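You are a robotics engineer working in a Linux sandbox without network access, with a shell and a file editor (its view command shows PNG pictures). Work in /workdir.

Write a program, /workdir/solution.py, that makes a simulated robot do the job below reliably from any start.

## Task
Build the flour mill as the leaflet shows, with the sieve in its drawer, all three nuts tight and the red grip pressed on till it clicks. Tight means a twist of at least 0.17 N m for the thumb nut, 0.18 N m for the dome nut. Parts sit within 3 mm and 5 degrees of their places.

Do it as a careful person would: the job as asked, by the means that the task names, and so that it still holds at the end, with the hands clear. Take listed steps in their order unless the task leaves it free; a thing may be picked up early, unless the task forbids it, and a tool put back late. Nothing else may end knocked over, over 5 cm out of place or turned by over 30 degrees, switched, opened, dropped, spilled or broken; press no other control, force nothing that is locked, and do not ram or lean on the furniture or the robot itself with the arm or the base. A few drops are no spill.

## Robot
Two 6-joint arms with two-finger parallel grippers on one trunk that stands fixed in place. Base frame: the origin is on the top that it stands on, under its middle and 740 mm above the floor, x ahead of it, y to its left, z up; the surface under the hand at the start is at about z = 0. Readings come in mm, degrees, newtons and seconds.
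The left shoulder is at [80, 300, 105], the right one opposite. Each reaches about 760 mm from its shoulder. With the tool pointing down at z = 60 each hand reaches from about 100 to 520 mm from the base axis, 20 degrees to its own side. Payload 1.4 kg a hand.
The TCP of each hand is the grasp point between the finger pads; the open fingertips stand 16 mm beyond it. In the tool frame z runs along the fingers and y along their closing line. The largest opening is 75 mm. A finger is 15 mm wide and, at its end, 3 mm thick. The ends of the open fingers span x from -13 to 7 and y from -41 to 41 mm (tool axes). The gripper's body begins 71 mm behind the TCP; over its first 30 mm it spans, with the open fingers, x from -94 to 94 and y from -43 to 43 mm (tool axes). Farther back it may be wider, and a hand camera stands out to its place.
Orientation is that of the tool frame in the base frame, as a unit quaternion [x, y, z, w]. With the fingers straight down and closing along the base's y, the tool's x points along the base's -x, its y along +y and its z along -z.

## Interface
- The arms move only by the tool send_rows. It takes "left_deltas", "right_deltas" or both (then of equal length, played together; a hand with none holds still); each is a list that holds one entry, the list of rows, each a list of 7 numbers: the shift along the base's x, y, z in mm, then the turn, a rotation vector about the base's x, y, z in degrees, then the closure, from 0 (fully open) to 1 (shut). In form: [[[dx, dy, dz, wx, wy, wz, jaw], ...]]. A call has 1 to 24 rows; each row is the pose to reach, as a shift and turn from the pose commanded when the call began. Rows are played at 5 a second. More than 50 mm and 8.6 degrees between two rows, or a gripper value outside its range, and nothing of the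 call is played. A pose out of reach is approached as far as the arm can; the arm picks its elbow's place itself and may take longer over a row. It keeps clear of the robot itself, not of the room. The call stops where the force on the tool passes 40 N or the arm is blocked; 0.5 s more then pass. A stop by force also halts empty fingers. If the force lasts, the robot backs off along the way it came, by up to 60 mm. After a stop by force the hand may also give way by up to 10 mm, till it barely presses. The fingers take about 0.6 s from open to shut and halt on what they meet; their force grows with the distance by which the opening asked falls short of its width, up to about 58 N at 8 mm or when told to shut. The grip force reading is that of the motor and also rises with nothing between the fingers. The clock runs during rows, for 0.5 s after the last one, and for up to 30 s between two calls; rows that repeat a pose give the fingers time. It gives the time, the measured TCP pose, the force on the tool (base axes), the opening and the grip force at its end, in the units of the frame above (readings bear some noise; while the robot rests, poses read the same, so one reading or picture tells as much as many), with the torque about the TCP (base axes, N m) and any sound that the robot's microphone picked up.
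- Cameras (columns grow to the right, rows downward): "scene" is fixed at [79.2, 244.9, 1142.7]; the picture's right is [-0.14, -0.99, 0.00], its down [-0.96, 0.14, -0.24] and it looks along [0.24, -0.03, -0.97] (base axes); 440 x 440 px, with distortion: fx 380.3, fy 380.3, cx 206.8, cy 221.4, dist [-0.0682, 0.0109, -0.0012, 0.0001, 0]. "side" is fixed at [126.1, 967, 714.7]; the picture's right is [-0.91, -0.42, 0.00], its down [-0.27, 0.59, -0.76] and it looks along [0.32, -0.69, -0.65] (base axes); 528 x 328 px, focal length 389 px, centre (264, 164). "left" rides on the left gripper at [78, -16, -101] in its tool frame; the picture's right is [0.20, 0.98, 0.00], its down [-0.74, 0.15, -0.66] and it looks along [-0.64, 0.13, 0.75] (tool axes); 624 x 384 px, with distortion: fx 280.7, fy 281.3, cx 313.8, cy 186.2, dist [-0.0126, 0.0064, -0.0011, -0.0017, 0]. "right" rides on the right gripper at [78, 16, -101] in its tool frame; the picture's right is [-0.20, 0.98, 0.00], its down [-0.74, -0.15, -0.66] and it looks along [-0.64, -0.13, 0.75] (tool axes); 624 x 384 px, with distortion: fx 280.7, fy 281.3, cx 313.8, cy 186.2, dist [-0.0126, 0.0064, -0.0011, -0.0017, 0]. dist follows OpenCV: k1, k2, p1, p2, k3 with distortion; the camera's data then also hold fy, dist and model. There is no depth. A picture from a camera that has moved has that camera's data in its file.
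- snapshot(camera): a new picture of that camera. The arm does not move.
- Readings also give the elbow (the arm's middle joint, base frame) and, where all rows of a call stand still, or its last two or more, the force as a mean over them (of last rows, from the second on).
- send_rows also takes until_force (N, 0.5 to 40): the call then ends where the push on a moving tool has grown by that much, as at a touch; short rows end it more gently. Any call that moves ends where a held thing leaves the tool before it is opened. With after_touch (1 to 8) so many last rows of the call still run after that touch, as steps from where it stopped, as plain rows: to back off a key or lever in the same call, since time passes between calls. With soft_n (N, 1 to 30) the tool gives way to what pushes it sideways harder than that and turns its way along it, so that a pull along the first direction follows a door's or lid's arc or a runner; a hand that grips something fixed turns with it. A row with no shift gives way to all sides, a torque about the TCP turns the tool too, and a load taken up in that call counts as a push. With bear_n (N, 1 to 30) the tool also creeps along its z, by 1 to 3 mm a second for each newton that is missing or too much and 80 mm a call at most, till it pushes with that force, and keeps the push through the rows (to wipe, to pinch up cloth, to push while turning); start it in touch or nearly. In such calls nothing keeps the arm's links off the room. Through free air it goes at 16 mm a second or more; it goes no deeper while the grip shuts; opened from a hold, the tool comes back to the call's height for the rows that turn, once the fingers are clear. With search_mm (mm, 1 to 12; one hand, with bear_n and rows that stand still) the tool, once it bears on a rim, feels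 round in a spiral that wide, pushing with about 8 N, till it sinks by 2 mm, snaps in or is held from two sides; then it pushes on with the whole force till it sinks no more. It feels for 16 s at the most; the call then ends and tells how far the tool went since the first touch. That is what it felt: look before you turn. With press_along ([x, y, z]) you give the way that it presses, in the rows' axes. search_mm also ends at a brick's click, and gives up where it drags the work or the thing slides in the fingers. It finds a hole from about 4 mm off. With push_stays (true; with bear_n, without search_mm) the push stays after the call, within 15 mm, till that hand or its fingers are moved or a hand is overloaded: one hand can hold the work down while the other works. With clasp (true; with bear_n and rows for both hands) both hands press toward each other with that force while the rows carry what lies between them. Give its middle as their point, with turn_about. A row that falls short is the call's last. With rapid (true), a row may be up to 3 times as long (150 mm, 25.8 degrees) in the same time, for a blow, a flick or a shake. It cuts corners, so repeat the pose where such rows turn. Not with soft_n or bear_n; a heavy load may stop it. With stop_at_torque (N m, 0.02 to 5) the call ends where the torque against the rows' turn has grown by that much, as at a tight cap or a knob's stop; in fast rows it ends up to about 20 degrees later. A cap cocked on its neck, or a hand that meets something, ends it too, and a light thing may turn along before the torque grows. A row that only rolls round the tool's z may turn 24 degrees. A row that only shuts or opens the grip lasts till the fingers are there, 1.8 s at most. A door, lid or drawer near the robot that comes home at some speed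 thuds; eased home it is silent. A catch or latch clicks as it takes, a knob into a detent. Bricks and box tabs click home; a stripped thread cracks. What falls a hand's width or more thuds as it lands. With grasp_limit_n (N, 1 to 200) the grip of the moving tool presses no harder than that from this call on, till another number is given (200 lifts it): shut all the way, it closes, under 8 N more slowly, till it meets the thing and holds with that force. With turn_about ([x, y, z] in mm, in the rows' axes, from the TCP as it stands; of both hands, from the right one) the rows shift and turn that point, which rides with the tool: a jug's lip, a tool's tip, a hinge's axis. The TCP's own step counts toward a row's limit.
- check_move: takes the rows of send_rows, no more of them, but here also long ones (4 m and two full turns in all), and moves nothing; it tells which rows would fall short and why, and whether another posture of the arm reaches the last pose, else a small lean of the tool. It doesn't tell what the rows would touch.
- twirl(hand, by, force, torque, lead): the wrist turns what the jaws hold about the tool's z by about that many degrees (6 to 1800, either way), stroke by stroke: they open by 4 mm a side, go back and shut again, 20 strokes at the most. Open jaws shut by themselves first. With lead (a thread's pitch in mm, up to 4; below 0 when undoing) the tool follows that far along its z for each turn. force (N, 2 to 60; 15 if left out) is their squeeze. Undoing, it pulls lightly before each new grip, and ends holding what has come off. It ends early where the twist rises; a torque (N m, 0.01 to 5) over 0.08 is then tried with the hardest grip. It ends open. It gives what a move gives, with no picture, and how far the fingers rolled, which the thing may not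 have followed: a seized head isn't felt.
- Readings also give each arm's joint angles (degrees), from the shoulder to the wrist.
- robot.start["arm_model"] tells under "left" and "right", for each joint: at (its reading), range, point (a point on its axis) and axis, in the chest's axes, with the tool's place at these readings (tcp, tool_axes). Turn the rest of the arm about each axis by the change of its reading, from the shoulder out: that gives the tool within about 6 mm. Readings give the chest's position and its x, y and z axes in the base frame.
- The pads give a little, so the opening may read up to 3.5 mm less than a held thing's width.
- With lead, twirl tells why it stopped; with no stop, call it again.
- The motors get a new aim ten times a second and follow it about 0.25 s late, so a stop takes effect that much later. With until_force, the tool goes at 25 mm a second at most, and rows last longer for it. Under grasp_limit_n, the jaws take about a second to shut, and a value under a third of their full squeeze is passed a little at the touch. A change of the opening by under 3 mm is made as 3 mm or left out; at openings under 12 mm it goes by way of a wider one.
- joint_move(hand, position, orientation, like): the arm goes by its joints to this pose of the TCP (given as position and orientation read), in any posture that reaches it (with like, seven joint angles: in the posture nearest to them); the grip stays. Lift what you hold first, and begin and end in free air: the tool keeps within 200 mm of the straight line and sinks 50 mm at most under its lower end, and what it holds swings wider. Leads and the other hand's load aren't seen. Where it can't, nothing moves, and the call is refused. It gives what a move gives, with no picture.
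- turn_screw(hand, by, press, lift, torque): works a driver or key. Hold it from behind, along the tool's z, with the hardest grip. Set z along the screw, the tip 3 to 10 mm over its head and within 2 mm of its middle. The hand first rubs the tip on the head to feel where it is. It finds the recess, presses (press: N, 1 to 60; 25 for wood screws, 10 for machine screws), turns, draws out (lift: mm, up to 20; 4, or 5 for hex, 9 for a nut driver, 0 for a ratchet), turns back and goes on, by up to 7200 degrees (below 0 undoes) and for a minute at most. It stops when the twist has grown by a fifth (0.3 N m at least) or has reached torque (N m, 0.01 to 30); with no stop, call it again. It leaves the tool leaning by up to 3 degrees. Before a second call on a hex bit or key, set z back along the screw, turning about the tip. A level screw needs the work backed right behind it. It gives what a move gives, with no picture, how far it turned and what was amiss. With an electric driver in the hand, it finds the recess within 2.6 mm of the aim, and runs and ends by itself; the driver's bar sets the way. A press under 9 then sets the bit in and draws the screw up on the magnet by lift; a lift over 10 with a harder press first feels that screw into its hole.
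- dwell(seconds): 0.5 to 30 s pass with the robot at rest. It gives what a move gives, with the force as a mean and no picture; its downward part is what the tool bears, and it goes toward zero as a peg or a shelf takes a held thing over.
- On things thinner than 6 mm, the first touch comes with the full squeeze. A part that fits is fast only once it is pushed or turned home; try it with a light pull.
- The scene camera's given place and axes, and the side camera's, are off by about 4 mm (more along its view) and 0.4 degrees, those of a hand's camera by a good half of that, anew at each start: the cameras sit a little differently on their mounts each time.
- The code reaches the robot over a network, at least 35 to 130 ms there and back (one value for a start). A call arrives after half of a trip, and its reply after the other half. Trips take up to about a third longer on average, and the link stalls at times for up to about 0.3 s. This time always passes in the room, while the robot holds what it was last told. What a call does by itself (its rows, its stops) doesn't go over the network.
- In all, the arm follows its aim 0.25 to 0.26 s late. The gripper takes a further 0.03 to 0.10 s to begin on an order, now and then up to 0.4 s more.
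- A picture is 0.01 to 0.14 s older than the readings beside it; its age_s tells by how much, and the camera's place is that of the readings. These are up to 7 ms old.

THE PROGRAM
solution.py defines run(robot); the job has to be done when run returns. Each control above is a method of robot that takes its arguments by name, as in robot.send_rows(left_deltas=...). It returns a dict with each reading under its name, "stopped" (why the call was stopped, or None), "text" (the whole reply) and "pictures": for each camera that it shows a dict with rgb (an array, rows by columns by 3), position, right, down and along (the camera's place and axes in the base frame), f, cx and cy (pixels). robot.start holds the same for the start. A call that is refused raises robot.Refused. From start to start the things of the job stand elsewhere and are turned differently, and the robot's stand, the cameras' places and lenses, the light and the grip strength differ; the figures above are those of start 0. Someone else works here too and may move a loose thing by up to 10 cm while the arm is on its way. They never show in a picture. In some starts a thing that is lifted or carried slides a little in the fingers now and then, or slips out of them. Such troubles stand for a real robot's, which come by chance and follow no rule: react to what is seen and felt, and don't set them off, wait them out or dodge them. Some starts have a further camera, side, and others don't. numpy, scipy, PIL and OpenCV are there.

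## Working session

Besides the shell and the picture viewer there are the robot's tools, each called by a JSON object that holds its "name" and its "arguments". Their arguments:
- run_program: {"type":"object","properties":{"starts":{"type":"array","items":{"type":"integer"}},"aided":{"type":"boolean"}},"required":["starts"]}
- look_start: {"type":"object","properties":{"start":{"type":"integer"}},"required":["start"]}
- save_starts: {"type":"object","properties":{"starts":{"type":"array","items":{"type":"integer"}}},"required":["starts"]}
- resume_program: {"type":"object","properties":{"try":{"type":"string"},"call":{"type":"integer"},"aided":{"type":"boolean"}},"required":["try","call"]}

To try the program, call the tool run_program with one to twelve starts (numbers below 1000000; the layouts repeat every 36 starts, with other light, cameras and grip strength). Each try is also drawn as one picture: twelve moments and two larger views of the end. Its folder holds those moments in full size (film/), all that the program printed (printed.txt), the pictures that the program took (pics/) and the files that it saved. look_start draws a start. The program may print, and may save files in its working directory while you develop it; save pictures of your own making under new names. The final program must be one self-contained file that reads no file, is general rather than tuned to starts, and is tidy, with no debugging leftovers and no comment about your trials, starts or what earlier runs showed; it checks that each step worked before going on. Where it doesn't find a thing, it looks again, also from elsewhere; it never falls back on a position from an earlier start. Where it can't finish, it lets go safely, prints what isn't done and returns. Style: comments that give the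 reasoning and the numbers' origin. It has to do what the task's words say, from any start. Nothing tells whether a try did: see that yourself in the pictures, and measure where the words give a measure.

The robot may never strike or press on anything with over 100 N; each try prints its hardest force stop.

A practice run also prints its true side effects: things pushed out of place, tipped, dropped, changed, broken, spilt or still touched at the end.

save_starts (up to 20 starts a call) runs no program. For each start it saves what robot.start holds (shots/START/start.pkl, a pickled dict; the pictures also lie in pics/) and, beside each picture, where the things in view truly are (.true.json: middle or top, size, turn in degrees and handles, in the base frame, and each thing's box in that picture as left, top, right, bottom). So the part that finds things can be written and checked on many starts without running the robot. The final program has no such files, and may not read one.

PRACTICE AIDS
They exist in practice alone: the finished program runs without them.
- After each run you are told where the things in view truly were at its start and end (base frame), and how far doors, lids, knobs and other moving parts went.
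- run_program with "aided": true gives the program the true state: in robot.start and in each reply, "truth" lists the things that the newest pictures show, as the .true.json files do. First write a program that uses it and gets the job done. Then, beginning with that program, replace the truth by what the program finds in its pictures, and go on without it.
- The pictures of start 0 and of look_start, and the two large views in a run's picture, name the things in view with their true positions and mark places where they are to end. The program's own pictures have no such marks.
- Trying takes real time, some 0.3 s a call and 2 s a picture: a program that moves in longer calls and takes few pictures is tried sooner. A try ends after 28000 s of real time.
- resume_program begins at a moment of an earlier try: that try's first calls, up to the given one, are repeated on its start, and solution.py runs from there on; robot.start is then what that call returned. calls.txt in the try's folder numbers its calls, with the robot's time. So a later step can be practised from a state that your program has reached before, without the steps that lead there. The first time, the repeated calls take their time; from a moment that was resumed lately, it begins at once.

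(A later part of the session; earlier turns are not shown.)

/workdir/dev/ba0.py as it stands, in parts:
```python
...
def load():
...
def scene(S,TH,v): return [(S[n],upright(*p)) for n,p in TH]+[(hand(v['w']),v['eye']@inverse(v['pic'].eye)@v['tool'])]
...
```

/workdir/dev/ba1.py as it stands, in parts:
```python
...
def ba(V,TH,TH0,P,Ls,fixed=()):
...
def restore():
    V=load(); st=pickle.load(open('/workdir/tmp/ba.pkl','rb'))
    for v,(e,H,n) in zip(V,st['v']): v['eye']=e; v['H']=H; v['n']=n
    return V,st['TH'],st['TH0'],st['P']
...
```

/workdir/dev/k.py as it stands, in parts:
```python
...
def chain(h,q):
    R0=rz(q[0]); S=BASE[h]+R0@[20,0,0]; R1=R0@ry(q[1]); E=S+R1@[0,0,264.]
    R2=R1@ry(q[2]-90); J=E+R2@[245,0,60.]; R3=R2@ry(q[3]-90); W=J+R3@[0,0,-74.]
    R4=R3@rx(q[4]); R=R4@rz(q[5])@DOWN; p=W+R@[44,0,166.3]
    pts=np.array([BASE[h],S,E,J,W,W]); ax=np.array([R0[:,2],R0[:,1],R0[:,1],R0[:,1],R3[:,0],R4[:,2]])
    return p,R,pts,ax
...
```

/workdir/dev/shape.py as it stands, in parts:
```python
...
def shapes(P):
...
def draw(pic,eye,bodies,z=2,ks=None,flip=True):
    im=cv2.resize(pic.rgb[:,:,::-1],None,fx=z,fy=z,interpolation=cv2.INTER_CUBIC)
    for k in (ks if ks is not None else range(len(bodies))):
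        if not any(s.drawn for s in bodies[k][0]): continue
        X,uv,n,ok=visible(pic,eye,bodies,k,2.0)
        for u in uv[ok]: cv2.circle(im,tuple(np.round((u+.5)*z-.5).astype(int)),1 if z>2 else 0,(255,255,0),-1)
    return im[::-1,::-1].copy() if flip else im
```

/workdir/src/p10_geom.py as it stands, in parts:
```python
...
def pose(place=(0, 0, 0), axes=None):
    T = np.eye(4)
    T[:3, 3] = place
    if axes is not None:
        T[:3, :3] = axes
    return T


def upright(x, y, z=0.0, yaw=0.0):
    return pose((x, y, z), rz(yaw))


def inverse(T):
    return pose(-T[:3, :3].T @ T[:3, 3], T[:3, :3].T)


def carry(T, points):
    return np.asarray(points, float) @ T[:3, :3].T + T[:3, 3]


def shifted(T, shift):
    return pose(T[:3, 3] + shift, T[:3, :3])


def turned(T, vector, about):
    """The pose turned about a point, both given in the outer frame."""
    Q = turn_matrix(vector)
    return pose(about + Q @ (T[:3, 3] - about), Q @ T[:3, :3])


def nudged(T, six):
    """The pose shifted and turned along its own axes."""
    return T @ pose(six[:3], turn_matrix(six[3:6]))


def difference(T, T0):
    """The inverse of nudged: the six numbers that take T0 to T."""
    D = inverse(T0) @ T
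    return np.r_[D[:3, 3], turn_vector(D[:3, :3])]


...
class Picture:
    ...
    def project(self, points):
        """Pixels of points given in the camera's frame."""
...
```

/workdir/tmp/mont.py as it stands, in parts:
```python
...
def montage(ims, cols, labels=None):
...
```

```bash
cd /workdir; cat > dev/err3.py <<'E'
from p10_geom import *
import pickle,k as K
from scipy.optimize import least_squares
D=pickle.load(open('/workdir/tmp/D.pkl','rb'))
def torque(h,q):
    p,R,pts,ax=K.chain(h,q); S,E,J,W=pts[1:5]
    M=[(1.47,(S+E)/2,2),(0.98,E+(J-E)*.5,3),(0.47,(J+W)/2,4),(0.4,W,5),(0.75,W+R@[5,0,70],6)]
    return np.array([sum(np.cross(c-pts[j],[0,0,-9.81e-3*m])@ax[j] for m,c,l in M if l>j) for j in range(6)])
for h in K.BASE:
    d=[x for x in D if x['h']==h]; M0=np.mean([inverse(x['tool'])@x['nom'] for x in d],0); M0=pose(M0[:3,3],Rotation.from_matrix(M0[:3,:3]).as_matrix())
    for x in d:
        T=x['nom']@inverse(M0); x['q']=K.ik(h,T[:3,3],T[:3,:3]); x['tau']=torque(h,x['q']); x['L']=np.linalg.cholesky(np.linalg.inv(np.linalg.inv(x['H'])*2+np.diag([.3**2]*3+[.05**2]*3))).T
    qm=np.mean([x['q'] for x in d],0)
    def res(z,mode,white=True):
        r=[]
        for x in d:
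            dq=z[:6]+z[12:18]*x['tau']+('g' in mode)*z[18:24]*(x['q']-qm)/57+('d' in mode)*z[24:30]*np.sign(x['q']-x['qprev'])+('s' in mode)*z[36:42]*np.tanh(x['tau']/.03)+('c' in mode)*z[42:48]*((x['q']-qm)/57)**2
            p,R=K.fk(h,x['q']+dq); T=pose(p,R)
            if 'b' in mode: T=shifted(turned(T,z[33:36],K.BASE[h]),z[30:33])
            e=difference(x['eye'],nudged(T@M0,z[6:12])); r.append(x['L']@e if white else e)
        return np.array(r)
    for mode in ('','g','b','gd','gb','gs','gc'):
        s=least_squares(lambda z:np.r_[res(z,mode).ravel(),z*0.2,z[6:12]*[.4,.4,.4,4,4,4]],np.zeros(48),loss='soft_l1',max_nfev=12)
        print(h,mode,round(s.cost),np.median(np.abs(res(s.x,mode,False)),0)*1.48,'\n',s.x.reshape(8,6)[np.abs(s.x.reshape(8,6)).sum(1)>1e-3])
E
export PYTHONPATH=$PYTHONPATH:/workdir/tmp:/workdir/dev:/workdir/src OMP_NUM_THREADS=1; timeout 300 python3 dev/err3.py
```

```text
left  880 [1.79 1.57 2.6  0.53 0.37 0.55] 
 [[-1.93 -1.81  2.42 -2.67  2.02 -0.32]
 [-0.25  2.13 -0.87 -0.03  0.49  0.34]
 [-0.    0.1  -0.17  0.41  0.34  0.08]]
left g 856 [2.09 1.3  2.4  0.54 0.43 0.49] 
 [[-1.89 -2.17  1.45 -2.04  2.02 -0.26]
 [ 0.01  0.52  0.29 -0.07  0.44  0.39]
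 [-0.    0.16 -0.07 -0.02 -0.14  0.38]
 [ 0.39 -0.4  -0.01 -0.58 -0.22  0.07]]
left b 441 [0.7  0.92 1.02 0.18 0.2  0.18] 
 [[-0.52 -0.42  0.66 -2.35  1.3  -1.1 ]
 [ 0.56  0.89  0.58  0.1   0.43  0.06]
 [ 0.    0.06  0.02  0.33  1.3   0.07]
 [-4.48 -0.77 -0.41 -0.08 -1.35 -0.53]]
left gd 852 [2.36 1.23 2.11 0.42 0.31 0.52] 
 [[-1.87 -0.99  0.12 -1.75  2.02 -0.13]
 [-0.01 -0.14  0.   -0.22  0.44  0.59]
 [ 0.   -0.    0.12 -0.21 -0.03  0.03]
 [ 0.54  0.66 -0.05 -0.62 -0.06  0.03]
 [-0.14  0.04 -0.03  0.01 -0.07 -0.08]]
left gb 302 [0.62 0.68 0.58 0.13 0.19 0.08] 
 [[-0.3  -0.11  0.22 -2.45  1.46 -1.54]
 [ 1.05  0.92  0.38  0.    0.3  -0.09]
 [-0.    0.03  0.03  0.6  -0.25  0.28]
 [-0.06  0.27  0.09  0.22 -0.61 -0.12]
 [-8.57 -1.56 -0.4   0.1  -1.02 -0.31]]
left gs 812 [1.65 1.52 2.04 0.48 0.37 0.47] 
 [[ -1.89  -4.56   4.    -2.58   1.99  -0.29]
 [ -0.28   1.8   -0.71  -0.21   0.48   0.36]
 [  0.     1.33  -1.2    0.14  -5.82  -0.03]
 [  0.42 -10.01  -0.07  -0.83  -2.34   0.14]
 [ -0.    -4.56   4.     0.16   0.12   0.34]]
left gc 811 [1.56 1.4  2.22 0.33 0.33 0.52] 
 [[-2.03 -5.83  5.29 -2.42  2.17 -0.25]
 [ 0.09  1.41 -0.55 -0.14  0.44  0.27]
 [ 0.    0.77 -0.73  0.42 -1.01  0.31]
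 [ 0.29 -5.56  0.18 -0.66 -0.75 -0.08]
 [ 0.81  0.45  0.55 -1.17 -0.84 -0.12]]
right  381 [0.81 1.01 0.56 0.21 0.24 0.17] 
 [[ 0.31 -0.63  0.01 -0.46 -0.81  0.4 ]
 [ 1.71  1.14 -0.98  0.01 -0.16 -0.23]
 [ 0.    0.04  0.1   0.26  0.36  3.87]]
right g 374 [0.85 1.11 0.49 0.22 0.23 0.18] 
 [[ 0.31 -1.11  0.36 -0.46 -0.97  0.4 ]
 [ 1.76  1.34 -0.97 -0.05 -0.15 -0.22]
 [ 0.    0.14  0.04  0.22 -1.74  5.3 ]
 [-0.01 -0.9  -0.12 -0.13 -0.92  0.06]]
right b 171 [0.61 0.4  0.4  0.09 0.18 0.07] 
 [[ 0.03 -0.01  0.02 -0.41 -0.62  0.53]
 [ 0.61  0.28 -1.08 -0.03  0.02 -0.01]
 [-0.    0.05  0.06  0.35  0.86  2.87]
 [-1.19  1.07  0.04 -0.02 -0.75  0.02]]
right gd 345 [0.76 1.   0.45 0.2  0.18 0.17] 
 [[ 0.33 -1.32  0.69 -0.51 -0.98  0.39]
 [ 1.68  1.59 -1.11 -0.06 -0.16 -0.23]
 [ 0.    0.19 -0.01  0.19 -1.81  5.1 ]
 [ 0.11 -1.31 -0.1  -0.05 -0.92  0.09]
 [-0.1   0.03 -0.02 -0.04 -0.04 -0.02]]
right gb 154 [0.57 0.41 0.41 0.12 0.13 0.06] 
 [[ 0.03  0.32 -0.23 -0.59 -0.59  0.55]
 [ 0.65  0.04 -0.86 -0.01 -0.03 -0.05]
 [-0.    0.02  0.11  0.5   0.8   0.67]
 [-0.18  0.17  0.08  0.26 -0.13 -0.01]
 [-1.84  0.65  0.84  0.04 -0.79  0.02]]
right gs 368 [0.9  1.04 0.56 0.21 0.2  0.18] 
 [[ 0.33 -0.6   0.31 -0.46 -1.01  0.38]
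 [ 1.7   1.33 -1.02 -0.04 -0.14 -0.22]
 [ 0.    0.16 -0.    0.01 -2.19 -0.01]
 [-0.02 -1.08 -0.12 -0.24 -0.99  0.07]
 [-0.   -0.6   0.31  0.09  0.05  0.21]]
right gc 369 [1.03 1.08 0.53 0.2  0.23 0.19] 
 [[ 0.32 -0.99  0.32 -0.41 -1.04  0.37]
 [ 1.83  1.27 -0.84 -0.06 -0.15 -0.22]
 [-0.    0.12  0.04  0.2  -2.44  7.84]
 [ 0.01 -0.74 -0.15 -0.16 -1.27  0.07]
 [-0.12 -0.43  0.23 -0.14  0.08  0.07]]
```

```bash
cd /workdir
export PYTHONPATH=$PYTHONPATH:/workdir/tmp:/workdir/dev:/workdir/src OMP_NUM_THREADS=1; cat > tmp/t.py <<'E'
from ba1 import *
V,TH,TH0,P=restore()
P.update(st=1.5,sx=43,sh=18.5,cah=8,c0=18,c1=21,un=8,g0=11,g1=10.4,gz1=9,g2=15.5,gz2=29,gt=10,gz3=37,shr=5.5)
S=shapes(P)
def crop(i,name,z=6,half=38,dz=0,dxy=(0,0)):
    v=V[i]; k=[j for j,t in enumerate(TH) if t[0]==name][0]; c=v['pic'].project(carry(inverse(v['eye'])@upright(*TH[k][1]),np.array([[*dxy,dz]])))[0]
    im=draw(v['pic'],v['eye'],scene(S,TH,v),z,[k],False); im=cv2.copyMakeBorder(im,half*z,half*z,half*z,half*z,0); x,y=(c*z).astype(int)
    return im[y:y+2*half*z,x:x+2*half*z][::-1,::-1]
ims=[crop(94,'grip',5,46,18),crop(92,'bearing bush',dz=9),crop(99,'mill shaft',dz=20),crop(97,'mill shaft',dz=120),crop(69,'crank',dz=8,dxy=(40,0)),crop(69,'crank',dz=8,dxy=(-40,0)),crop(73,'flour sieve',dz=10,dxy=(43,-52)),crop(72,'flour sieve',dz=10,dxy=(-43,-52)),crop(95,'mill hopper',3,76,23),crop(87,'grinding ring',3,76,14),crop(90,'dome nut',dz=12),crop(78,'grinding cone',5,46,dz=12)]
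cv2.imwrite('tmp/a.png',montage(ims,4))
E
timeout 300 python3 tmp/t.py
```

```text
(no output)
```

View /workdir/tmp/a.png

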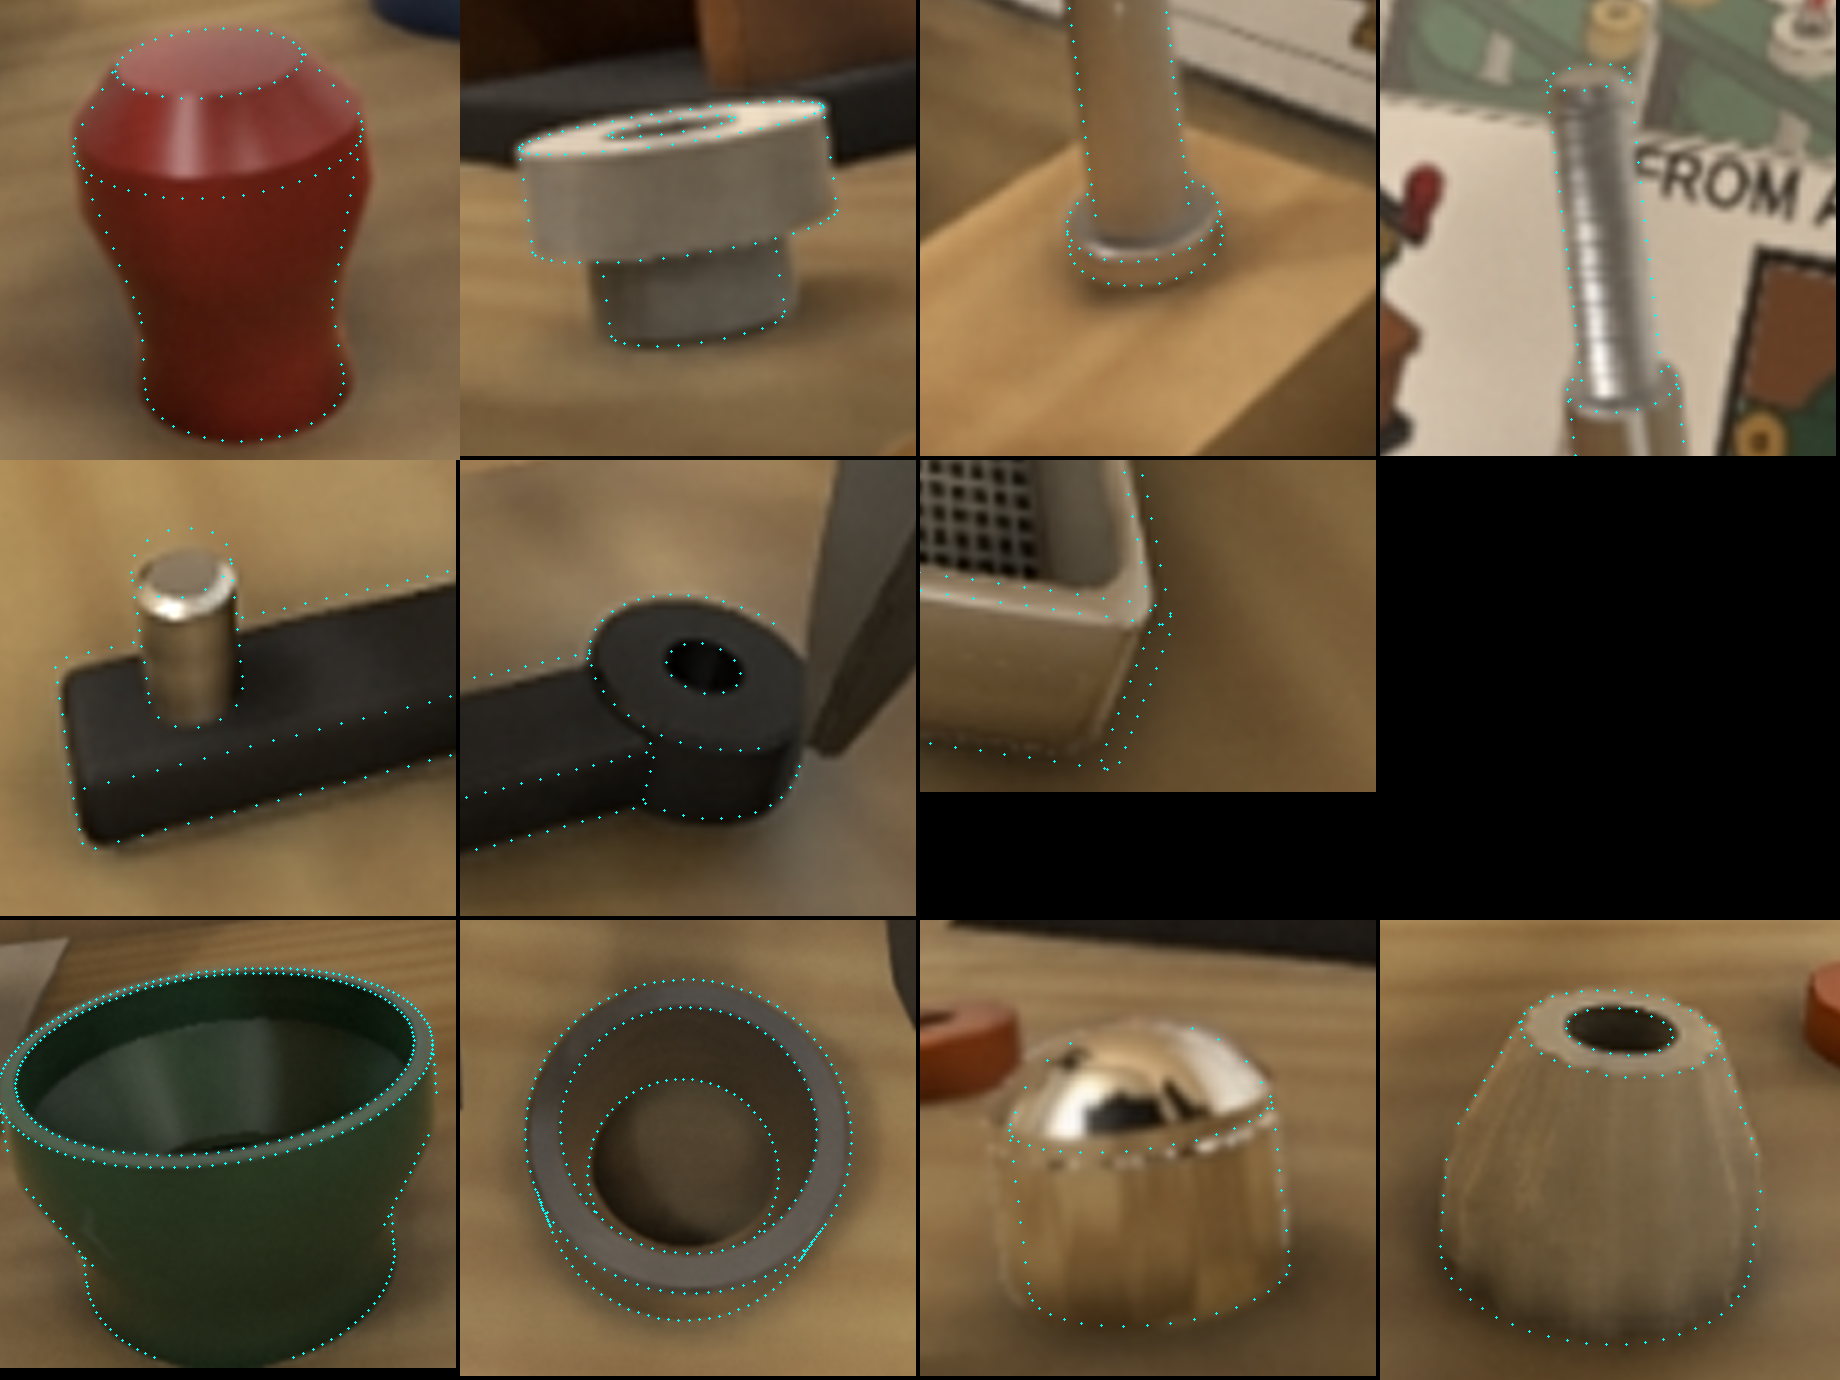

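```bash
cd /workdir; ls; ls dev src runs tmp | head -120
```

```text
dev
pics
runs
shots
solution.py
src
start0
tmp
dev:
__pycache__
ba0.py
ba1.py
err.py
err2.py
err3.py
k.py
kin0.py
shape.py

runs:
002_start1
004_start9
005_start9
006_start9
007_start9

src:
p10_geom.py

tmp:
D.pkl
a.png
b.png
ba.pkl
eyes.pkl
m0.png
m1.png
m2.png
mont.py
plan1.pkl
plan1.py
t.py
```

```bash
cd /workdir; cat dev/k.py; cat src/p10_geom.py
```

```text
"""exploration helpers"""
import numpy as np, pickle, time
from scipy.spatial.transform import Rotation as Rot
np.set_printoptions(precision=2,suppress=True,linewidth=160)
def rx(a): a=np.radians(a); c,s=np.cos(a),np.sin(a); return np.array([[1,0,0],[0,c,-s],[0,s,c]])
def ry(a): a=np.radians(a); c,s=np.cos(a),np.sin(a); return np.array([[c,0,s],[0,1,0],[-s,0,c]])
def rz(a): a=np.radians(a); c,s=np.cos(a),np.sin(a); return np.array([[c,-s,0],[s,c,0],[0,0,1]])
def rvec(R): return Rot.from_matrix(R).as_rotvec(degrees=True)
def rmat(v): return Rot.from_rotvec(v,degrees=True).as_matrix()
DOWN=np.diag([-1.,1,-1])
BASE={'left':np.array([60,300,105.]),'right':np.array([60,-300,105.])}
LO=np.array([-148,-88,2,-88,-88,-118.]); HI=np.array([148,118,175,88,88,118.])
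def q_read(h,r):
    a=r[h+'_joint angles']; s=1 if h=='left' else -1
    return np.array([-s*a[0],a[1],a[3],a[4],s*(a[5]-90),s*a[6]])
def chain(h,q):
    R0=rz(q[0]); S=BASE[h]+R0@[20,0,0]; R1=R0@ry(q[1]); E=S+R1@[0,0,264.]
    R2=R1@ry(q[2]-90); J=E+R2@[245,0,60.]; R3=R2@ry(q[3]-90); W=J+R3@[0,0,-74.]
    R4=R3@rx(q[4]); R=R4@rz(q[5])@DOWN; p=W+R@[44,0,166.3]
    pts=np.array([BASE[h],S,E,J,W,W]); ax=np.array([R0[:,2],R0[:,1],R0[:,1],R0[:,1],R3[:,0],R4[:,2]])
    return p,R,pts,ax
def fk(h,q): return chain(h,q)[:2]
def ik(h,p,R):
    W=np.asarray(p)-R@[44,0,166.3]-BASE[h]
    q0=np.degrees(np.arctan2(W[1],W[0])); R0=rz(q0); W=R0.T@W; M=R0.T@R@DOWN
    pitch=np.degrees(np.arctan2(M[0,2],M[2,2])); q4=-np.degrees(np.arcsin(M[1,2])); q5=np.degrees(np.arctan2(M[1,0],M[1,1]))
    J=W+ry(pitch)@[0,0,74.]-[20,0,0]; d=np.hypot(J[0],J[2]); L=np.hypot(245,60)
    c=(d*d-264**2-L*L)/(2*264*L)
    if abs(c)>1: return None
    e=np.arccos(c); q1=np.degrees(np.arctan2(J[0],J[2])-np.arctan2(L*np.sin(e),264+L*np.cos(e)))
    q2=np.degrees(e+np.arctan2(60,245))
    return np.array([q0,q1,q2,(pitch+180-q1-q2+180)%360-180,q4,q5])
def margin(q): return -99 if q is None else min((q-LO).min(),(HI-q).min())
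def ori(yaw,tilt,roll=0): return rz(yaw)@ry(-tilt)@rx(roll)@DOWN
def pose(h,r): return np.array(r[h+'_position'],float),Rot.from_quat(r[h+'_orientation']).as_matrix()
def project(pic,X):
    X=np.atleast_2d(X)-pic['position']; z=X@pic['along']; x=X@pic['right']/z; y=X@pic['down']/z
    k1,k2,p1,p2,k3=pic.get('dist',np.zeros(5)); r2=x*x+y*y; g=1+r2*(k1+r2*(k2+r2*k3))
    return np.c_[pic['f']*(x*g+2*p1*x*y+p2*(r2+2*x*x))+pic['cx'],pic.get('fy',pic['f'])*(y*g+p1*(r2+2*y*y)+2*p2*x*y)+pic['cy']]
class Rig:
    def __init__(s,robot):
        s.robot=robot; s.r=robot.start; s.log=[('start',None,robot.start)]; s.jaw={h:1-s.r[h+'_gripper_width']/75 if s.r[h+'_gripper_width']<74 else 0 for h in BASE}
    def call(s,name,**k):
        r=getattr(s.robot,name)(**k); s.log.append((name,k,r))
        if 'time' in r: s.r=r
        odd=[l for l in r['text'].split('\n') if not l.startswith(('left_','right_','time','chest','left joints','right joints','taken'))]
        if odd or r['stopped']: print('   !',name,r['stopped'],odd)
        return r
    def rows(s,h,rows,**k):
        for i in range(0,len(rows),24):
            part=np.array(rows[i:i+24],float)
            if i:
                b=np.array(rows[i-1],float); part[:,:3]-=b[:3]; part[:,3:6]=[rvec(rmat(w)@rmat(b[3:6]).T) for w in part[:,3:6]]
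            r=s.call('send_rows',**{h+'_deltas':[part.tolist()]},**k)
            if r['stopped']: break
        return r
    def q(s,h): return q_read(h,s.r)
    def pose(s,h): return pose(h,s.r)
    def goq(s,h,q1,step=30,hold=1):
        q0=s.q(h); p0,R0=fk(h,q0)
        for n in range(1,200):
            P=[fk(h,q0+(q1-q0)*k/n) for k in range(n+1)]
            if all(np.linalg.norm(a[0]-b[0])<step and np.linalg.norm(rvec(a[1]@b[1].T))<7 for a,b in zip(P,P[1:])): break
        rows=[[*(p-p0),*rvec(R@R0.T),s.jaw[h]] for p,R in P[1:]]
        return s.rows(h,rows+[rows[-1]]*hold)
    def go(s,h,p,R,**k):
        q=ik(h,p,R); assert margin(q)>1,(p,q)
        return s.goq(h,q,**k)
    def line(s,h,p,R=None,step=20,hold=1,**k):
        p0,R0=s.pose(h); return s.rel(h,np.array(p)-p0,rvec(R@R0.T) if R is not None else (0,0,0),step,hold,**k)
    def rel(s,h,d,w=(0,0,0),step=20,hold=1,**k):
        d=np.array(d,float); w=np.array(w,float); n=int(max(np.linalg.norm(d)/step,np.linalg.norm(w)/6))+1
        rows=[[*(d*i/n),*(w*i/n),s.jaw[h]] for i in range(1,n+1)]
        return s.rows(h,rows+[rows[-1]]*hold,**k)
    def grip(s,h,j,n=2,**k):
        s.jaw[h]=j; return s.rows(h,[[0,0,0,0,0,0,j]]*n,**k)
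    def snap(s,c):
        return s.call('snapshot',camera=c)
    def save(s,name='log.pkl'): pickle.dump(s.log,open(name,'wb'))
def watchdog(sec):
    import threading, os, sys, signal
    def boom(*a): raise TimeoutError('watchdog')
    try: signal.signal(signal.SIGALRM,boom); signal.alarm(int(sec))
    except ValueError: print('no signal')
    def die(): print('WATCHDOG',flush=True); os._exit(3)
    t=threading.Timer(sec+20,die); t.daemon=True; t.start()
import itertools
import math

import cv2
import numpy as np
from scipy.spatial import ConvexHull
from scipy.spatial.transform import Rotation

# ----------------------------------------------------------------------------
# Frames. A pose is a 4 x 4 matrix; lengths are in mm, angles in degrees.
# ----------------------------------------------------------------------------

UP = np.array([0.0, 0.0, 1.0])
norm = np.linalg.norm


def unit(v):
    return v / np.maximum(norm(v, axis=-1, keepdims=True), 1e-12)


def wrap(angle, period=360.0):
    return (angle + period / 2) % period - period / 2


def bearing(v):
    return math.degrees(math.atan2(v[1], v[0]))


def heading(angle):
    return np.array([math.cos(math.radians(angle)), math.sin(math.radians(angle)), 0.0])


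def rx(angle):
    c, s = math.cos(math.radians(angle)), math.sin(math.radians(angle))
    return np.array([[1, 0, 0], [0, c, -s], [0, s, c]])


def ry(angle):
    c, s = math.cos(math.radians(angle)), math.sin(math.radians(angle))
    return np.array([[c, 0, s], [0, 1, 0], [-s, 0, c]])


def rz(angle):
    c, s = math.cos(math.radians(angle)), math.sin(math.radians(angle))
    return np.array([[c, -s, 0], [s, c, 0], [0, 0, 1]])


def turn_matrix(vector):
    return cv2.Rodrigues(np.radians(np.asarray(vector, float)))[0]


def turn_vector(matrix):
    return Rotation.from_matrix(matrix).as_rotvec(degrees=True)


def pose(place=(0, 0, 0), axes=None):
    T = np.eye(4)
    T[:3, 3] = place
    if axes is not None:
        T[:3, :3] = axes
    return T


def upright(x, y, z=0.0, yaw=0.0):
    return pose((x, y, z), rz(yaw))


def inverse(T):
    return pose(-T[:3, :3].T @ T[:3, 3], T[:3, :3].T)


def carry(T, points):
    return np.asarray(points, float) @ T[:3, :3].T + T[:3, 3]


def shifted(T, shift):
    return pose(T[:3, 3] + shift, T[:3, :3])


def turned(T, vector, about):
    """The pose turned about a point, both given in the outer frame."""
    Q = turn_matrix(vector)
    return pose(about + Q @ (T[:3, 3] - about), Q @ T[:3, :3])


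def nudged(T, six):
    """The pose shifted and turned along its own axes."""
    return T @ pose(six[:3], turn_matrix(six[3:6]))


def difference(T, T0):
    """The inverse of nudged: the six numbers that take T0 to T."""
    D = inverse(T0) @ T
    return np.r_[D[:3, 3], turn_vector(D[:3, :3])]


def yaw_of(T):
    return bearing(T[:3, 0])


def lean_of(T):
    return math.degrees(math.acos(min(1.0, T[2, 2])))


# ----------------------------------------------------------------------------
# Solids. Each can list points on its edges and say where rays meet it.
# ----------------------------------------------------------------------------


class Hull:
    """A convex solid round the given corners."""

    def __init__(self, corners, colour, drawn=True):
        self.corners = np.array(corners, float)
        self.colour, self.drawn = colour, drawn
        planes = ConvexHull(self.corners).equations
        self.planes = planes[np.unique(planes.round(4), axis=0, return_index=True)[1]]
        on = np.abs(self.corners @ self.planes[:, :3].T + self.planes[:, 3]) < 0.01
        pairs = itertools.combinations(range(len(self.corners)), 2)
        self.lines = [(i, j) for i, j in pairs if (on[i] & on[j]).sum() > 1]
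        self.middle = (self.corners.min(0) + self.corners.max(0)) / 2
        self.reach = norm(self.corners - self.middle, axis=1).max()

    def edges(self, eye, gap):
        points, tangents = [], []
        for i, j in self.lines:
            line = self.corners[j] - self.corners[i]
            n = max(1, round(norm(line) / gap))
            points.append(self.corners[i] + np.outer((np.arange(n) + 0.5) / n, line))
            tangents.append(np.tile(unit(line), (n, 1)))
        return np.vstack(points), np.vstack(tangents)

    def hit(self, eye, rays):
        slope = rays @ self.planes[:, :3].T
        slope[np.abs(slope) < 1e-9] = 1e-9
        t = -(self.planes[:, :3] @ eye + self.planes[:, 3]) / slope
        enter = np.where(slope < 0, t, -np.inf).max(1)
        leave = np.where(slope > 0, t, np.inf).min(1)
        return np.where((enter < leave) & (enter > 0), enter, np.inf)

    def distance(self, points):
        """Signed distance; beyond a corner it errs to the safe side."""
        return (points @ self.planes[:, :3].T + self.planes[:, 3]).max(1)


def box(x0, x1, y0, y1, z0, z1, colour, drawn=True):
    return Hull(list(itertools.product((x0, x1), (y0, y1), (z0, z1))), colour, drawn)


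class Round:
    """A turned solid: a line of (radius, height) points spun about an upright axis."""

    def __init__(self, profile, colour, at=(0, 0), rims=None, drawn=True):
        self.profile = np.array(profile, float)
        self.colour, self.drawn = colour, drawn
        self.at = np.array([*at, 0.0])
        self.rims = [i for i, (r, _) in enumerate(profile) if r > 0] if rims is None else rims
        r, z = self.profile.T
        self.middle = self.at + UP * (z.min() + z.max()) / 2
        self.reach = math.hypot(r.max(), np.ptp(z) / 2)

    def edges(self, eye, gap):
        eye = eye - self.at
        points, tangents = [], []
        for r, z in self.profile[self.rims]:
            n = max(12, round(2 * math.pi * r / gap))
            a = np.arange(n) * 2 * math.pi / n
            points.append(np.c_[r * np.cos(a), r * np.sin(a), np.full(n, z)])
            tangents.append(np.c_[-np.sin(a), np.cos(a), np.zeros(n)])
        for (r0, z0), (r1, z1) in zip(self.profile, self.profile[1:]):
            if z1 - z0 < 1.0:  # only rising pieces are outer walls with an outline
                continue
            cosine = (r0 + (r1 - r0) * (eye[2] - z0) / (z1 - z0)) / max(math.hypot(*eye[:2]), 1e-6)
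            if abs(cosine) >= 1:
                continue
            n = max(2, round((z1 - z0) / gap))
            for side in (-1, 1):
                out = heading(bearing(eye) + side * math.degrees(math.acos(cosine)))
                line = out * (r1 - r0) + UP * (z1 - z0)
                points.append(out * r0 + UP * z0 + np.outer((np.arange(n) + 0.5) / n, line))
                tangents.append(np.tile(unit(line), (n, 1)))
        if not points:
            return np.zeros((0, 3)), np.zeros((0, 3))
        return np.vstack(points) + self.at, np.vstack(tangents)

    def hit(self, eye, rays):
        e = eye - self.at
        first = np.full(len(rays), np.inf)
        dx, dy, dz = rays.T
        with np.errstate(all="ignore"):
            for (r0, z0), (r1, z1) in zip(self.profile, self.profile[1:]):
                if z0 == z1:
                    t = (z0 - e[2]) / dz
                    r = np.hypot(e[0] + t * dx, e[1] + t * dy)
                    first = np.where((t > 0) & (t < first) & ((r - r0) * (r - r1) <= 0), t, first)
                    continue
                k = (r1 - r0) / (z1 - z0)
                r = r0 + k * (e[2] - z0)
                a = dx * dx + dy * dy - (k * dz) ** 2
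                b = e[0] * dx + e[1] * dy - r * k * dz
                root = np.sqrt(b * b - a * (e[0] ** 2 + e[1] ** 2 - r * r))
                for t in ((-b - root) / a, (-b + root) / a):
                    z = e[2] + t * dz
                    first = np.where((t > 0) & (t < first) & ((z - z0) * (z - z1) <= 0), t, first)
        return first

    def distance(self, points):
        r, z = np.hypot(*(points - self.at)[:, :2].T), points[:, 2]
        a, b = self.profile, np.roll(self.profile, -1, axis=0)
        p = np.c_[r, z][:, None]
        t = np.clip(((p - a) * (b - a)).sum(2) / np.maximum(((b - a) ** 2).sum(1), 1e-9), 0, 1)
        gap = norm(p - a - t[..., None] * (b - a), axis=2).min(1)
        with np.errstate(all="ignore"):
            cross = a[:, 0] + (z[:, None] - a[:, 1]) * (b[:, 0] - a[:, 0]) / (b[:, 1] - a[:, 1])
        spans = (a[:, 1] > z[:, None]) != (b[:, 1] > z[:, None])
        return np.where((spans & (cross > r[:, None])).sum(1) % 2, -gap, gap)


def tube(outer, inner, z0, z1, colour, at=(0, 0), drawn=True):
    profile = [(inner, z0), (outer, z0), (outer, z1), (inner, z1), (inner, z0)]
    return Round(profile, colour, at, [1, 2, 3, 4] if inner else [1, 2], drawn)


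def cast(bodies, eye, rays):
    """For rays from the eye: how far the first solid is, its body's number and its colour."""
    depth = np.full(len(rays), np.inf)
    owner = np.full(len(rays), -1)
    colour = np.full(len(rays), "", object)
    for number, (solids, T) in enumerate(bodies):
        e, d = (eye - T[:3, 3]) @ T[:3, :3], rays @ T[:3, :3]
        for solid in solids:
            to = solid.middle - e
            near = np.flatnonzero(to @ to - (d @ to) ** 2 < solid.reach ** 2)
            if len(near):
                t = solid.hit(e, d[near])
                near, t = near[t < depth[near]], t[t < depth[near]]
                depth[near], owner[near], colour[near] = t, number, solid.colour
    return depth, owner, colour


class Picture:
    """One camera picture with its lens; `eye` is the camera's pose as the robot reports it."""

    def __init__(self, data):
        self.rgb = np.ascontiguousarray(data["rgb"], np.uint8)
        axes = np.c_[data["right"], data["down"], data["along"]]
        self.eye = pose(data["position"], Rotation.from_matrix(axes).as_matrix())
        self.focal = np.array([data["f"], data.get("fy", data["f"])], float)
        self.centre = np.array([data["cx"], data["cy"]], float)
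        self.dist = np.array(data.get("dist", np.zeros(5)), float)
        self.size = np.array(self.rgb.shape[1::-1])
        # Log colour turns shading into an offset. Brightness comes first; the two colour
        # differences are stretched because they mark a part's outline better than shadows do.
        r, g, b = np.log(cv2.GaussianBlur(self.rgb.astype(np.float32), (0, 0), 0.6) + 20).transpose(2, 0, 1)
        self.tone = np.dstack([(r + 2 * g + b) / 4, 2.0 * (r - g), 1.5 * (g - b)])

    def project(self, points):
        """Pixels of points given in the camera's frame."""
        depth = np.maximum(points[..., 2], 1e-3)
        x, y = np.clip(points[..., 0] / depth, -2, 2), np.clip(points[..., 1] / depth, -2, 2)
        k1, k2, p1, p2, k3 = self.dist
        r2 = x * x + y * y
        g = 1 + r2 * (k1 + r2 * (k2 + r2 * k3))
        u = x * g + 2 * p1 * x * y + p2 * (r2 + 2 * x * x)
        v = y * g + p1 * (r2 + 2 * y * y) + 2 * p2 * x * y
        return np.stack([u, v], -1) * self.focal + self.centre

    def rays(self, pixels):
        """Directions, in the camera's frame, in which these pixels look."""
        K = np.array([[self.focal[0], 0, self.centre[0]], [0, self.focal[1], self.centre[1]], [0, 0, 1]])
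        flat = cv2.undistortPoints(np.asarray(pixels, float).reshape(-1, 1, 2), K, self.dist)[:, 0]
        return unit(np.c_[flat, np.ones(len(flat))])

    def inside(self, pixels, margin=1):
        return ((pixels >= margin) & (pixels <= self.size - 1 - margin)).all(-1)


def sample(image, pixels):
    """The image's values at a two-dimensional array of pixels."""
    return cv2.remap(image, pixels.astype(np.float32), None, cv2.INTER_LINEAR, borderMode=cv2.BORDER_REPLICATE)
```

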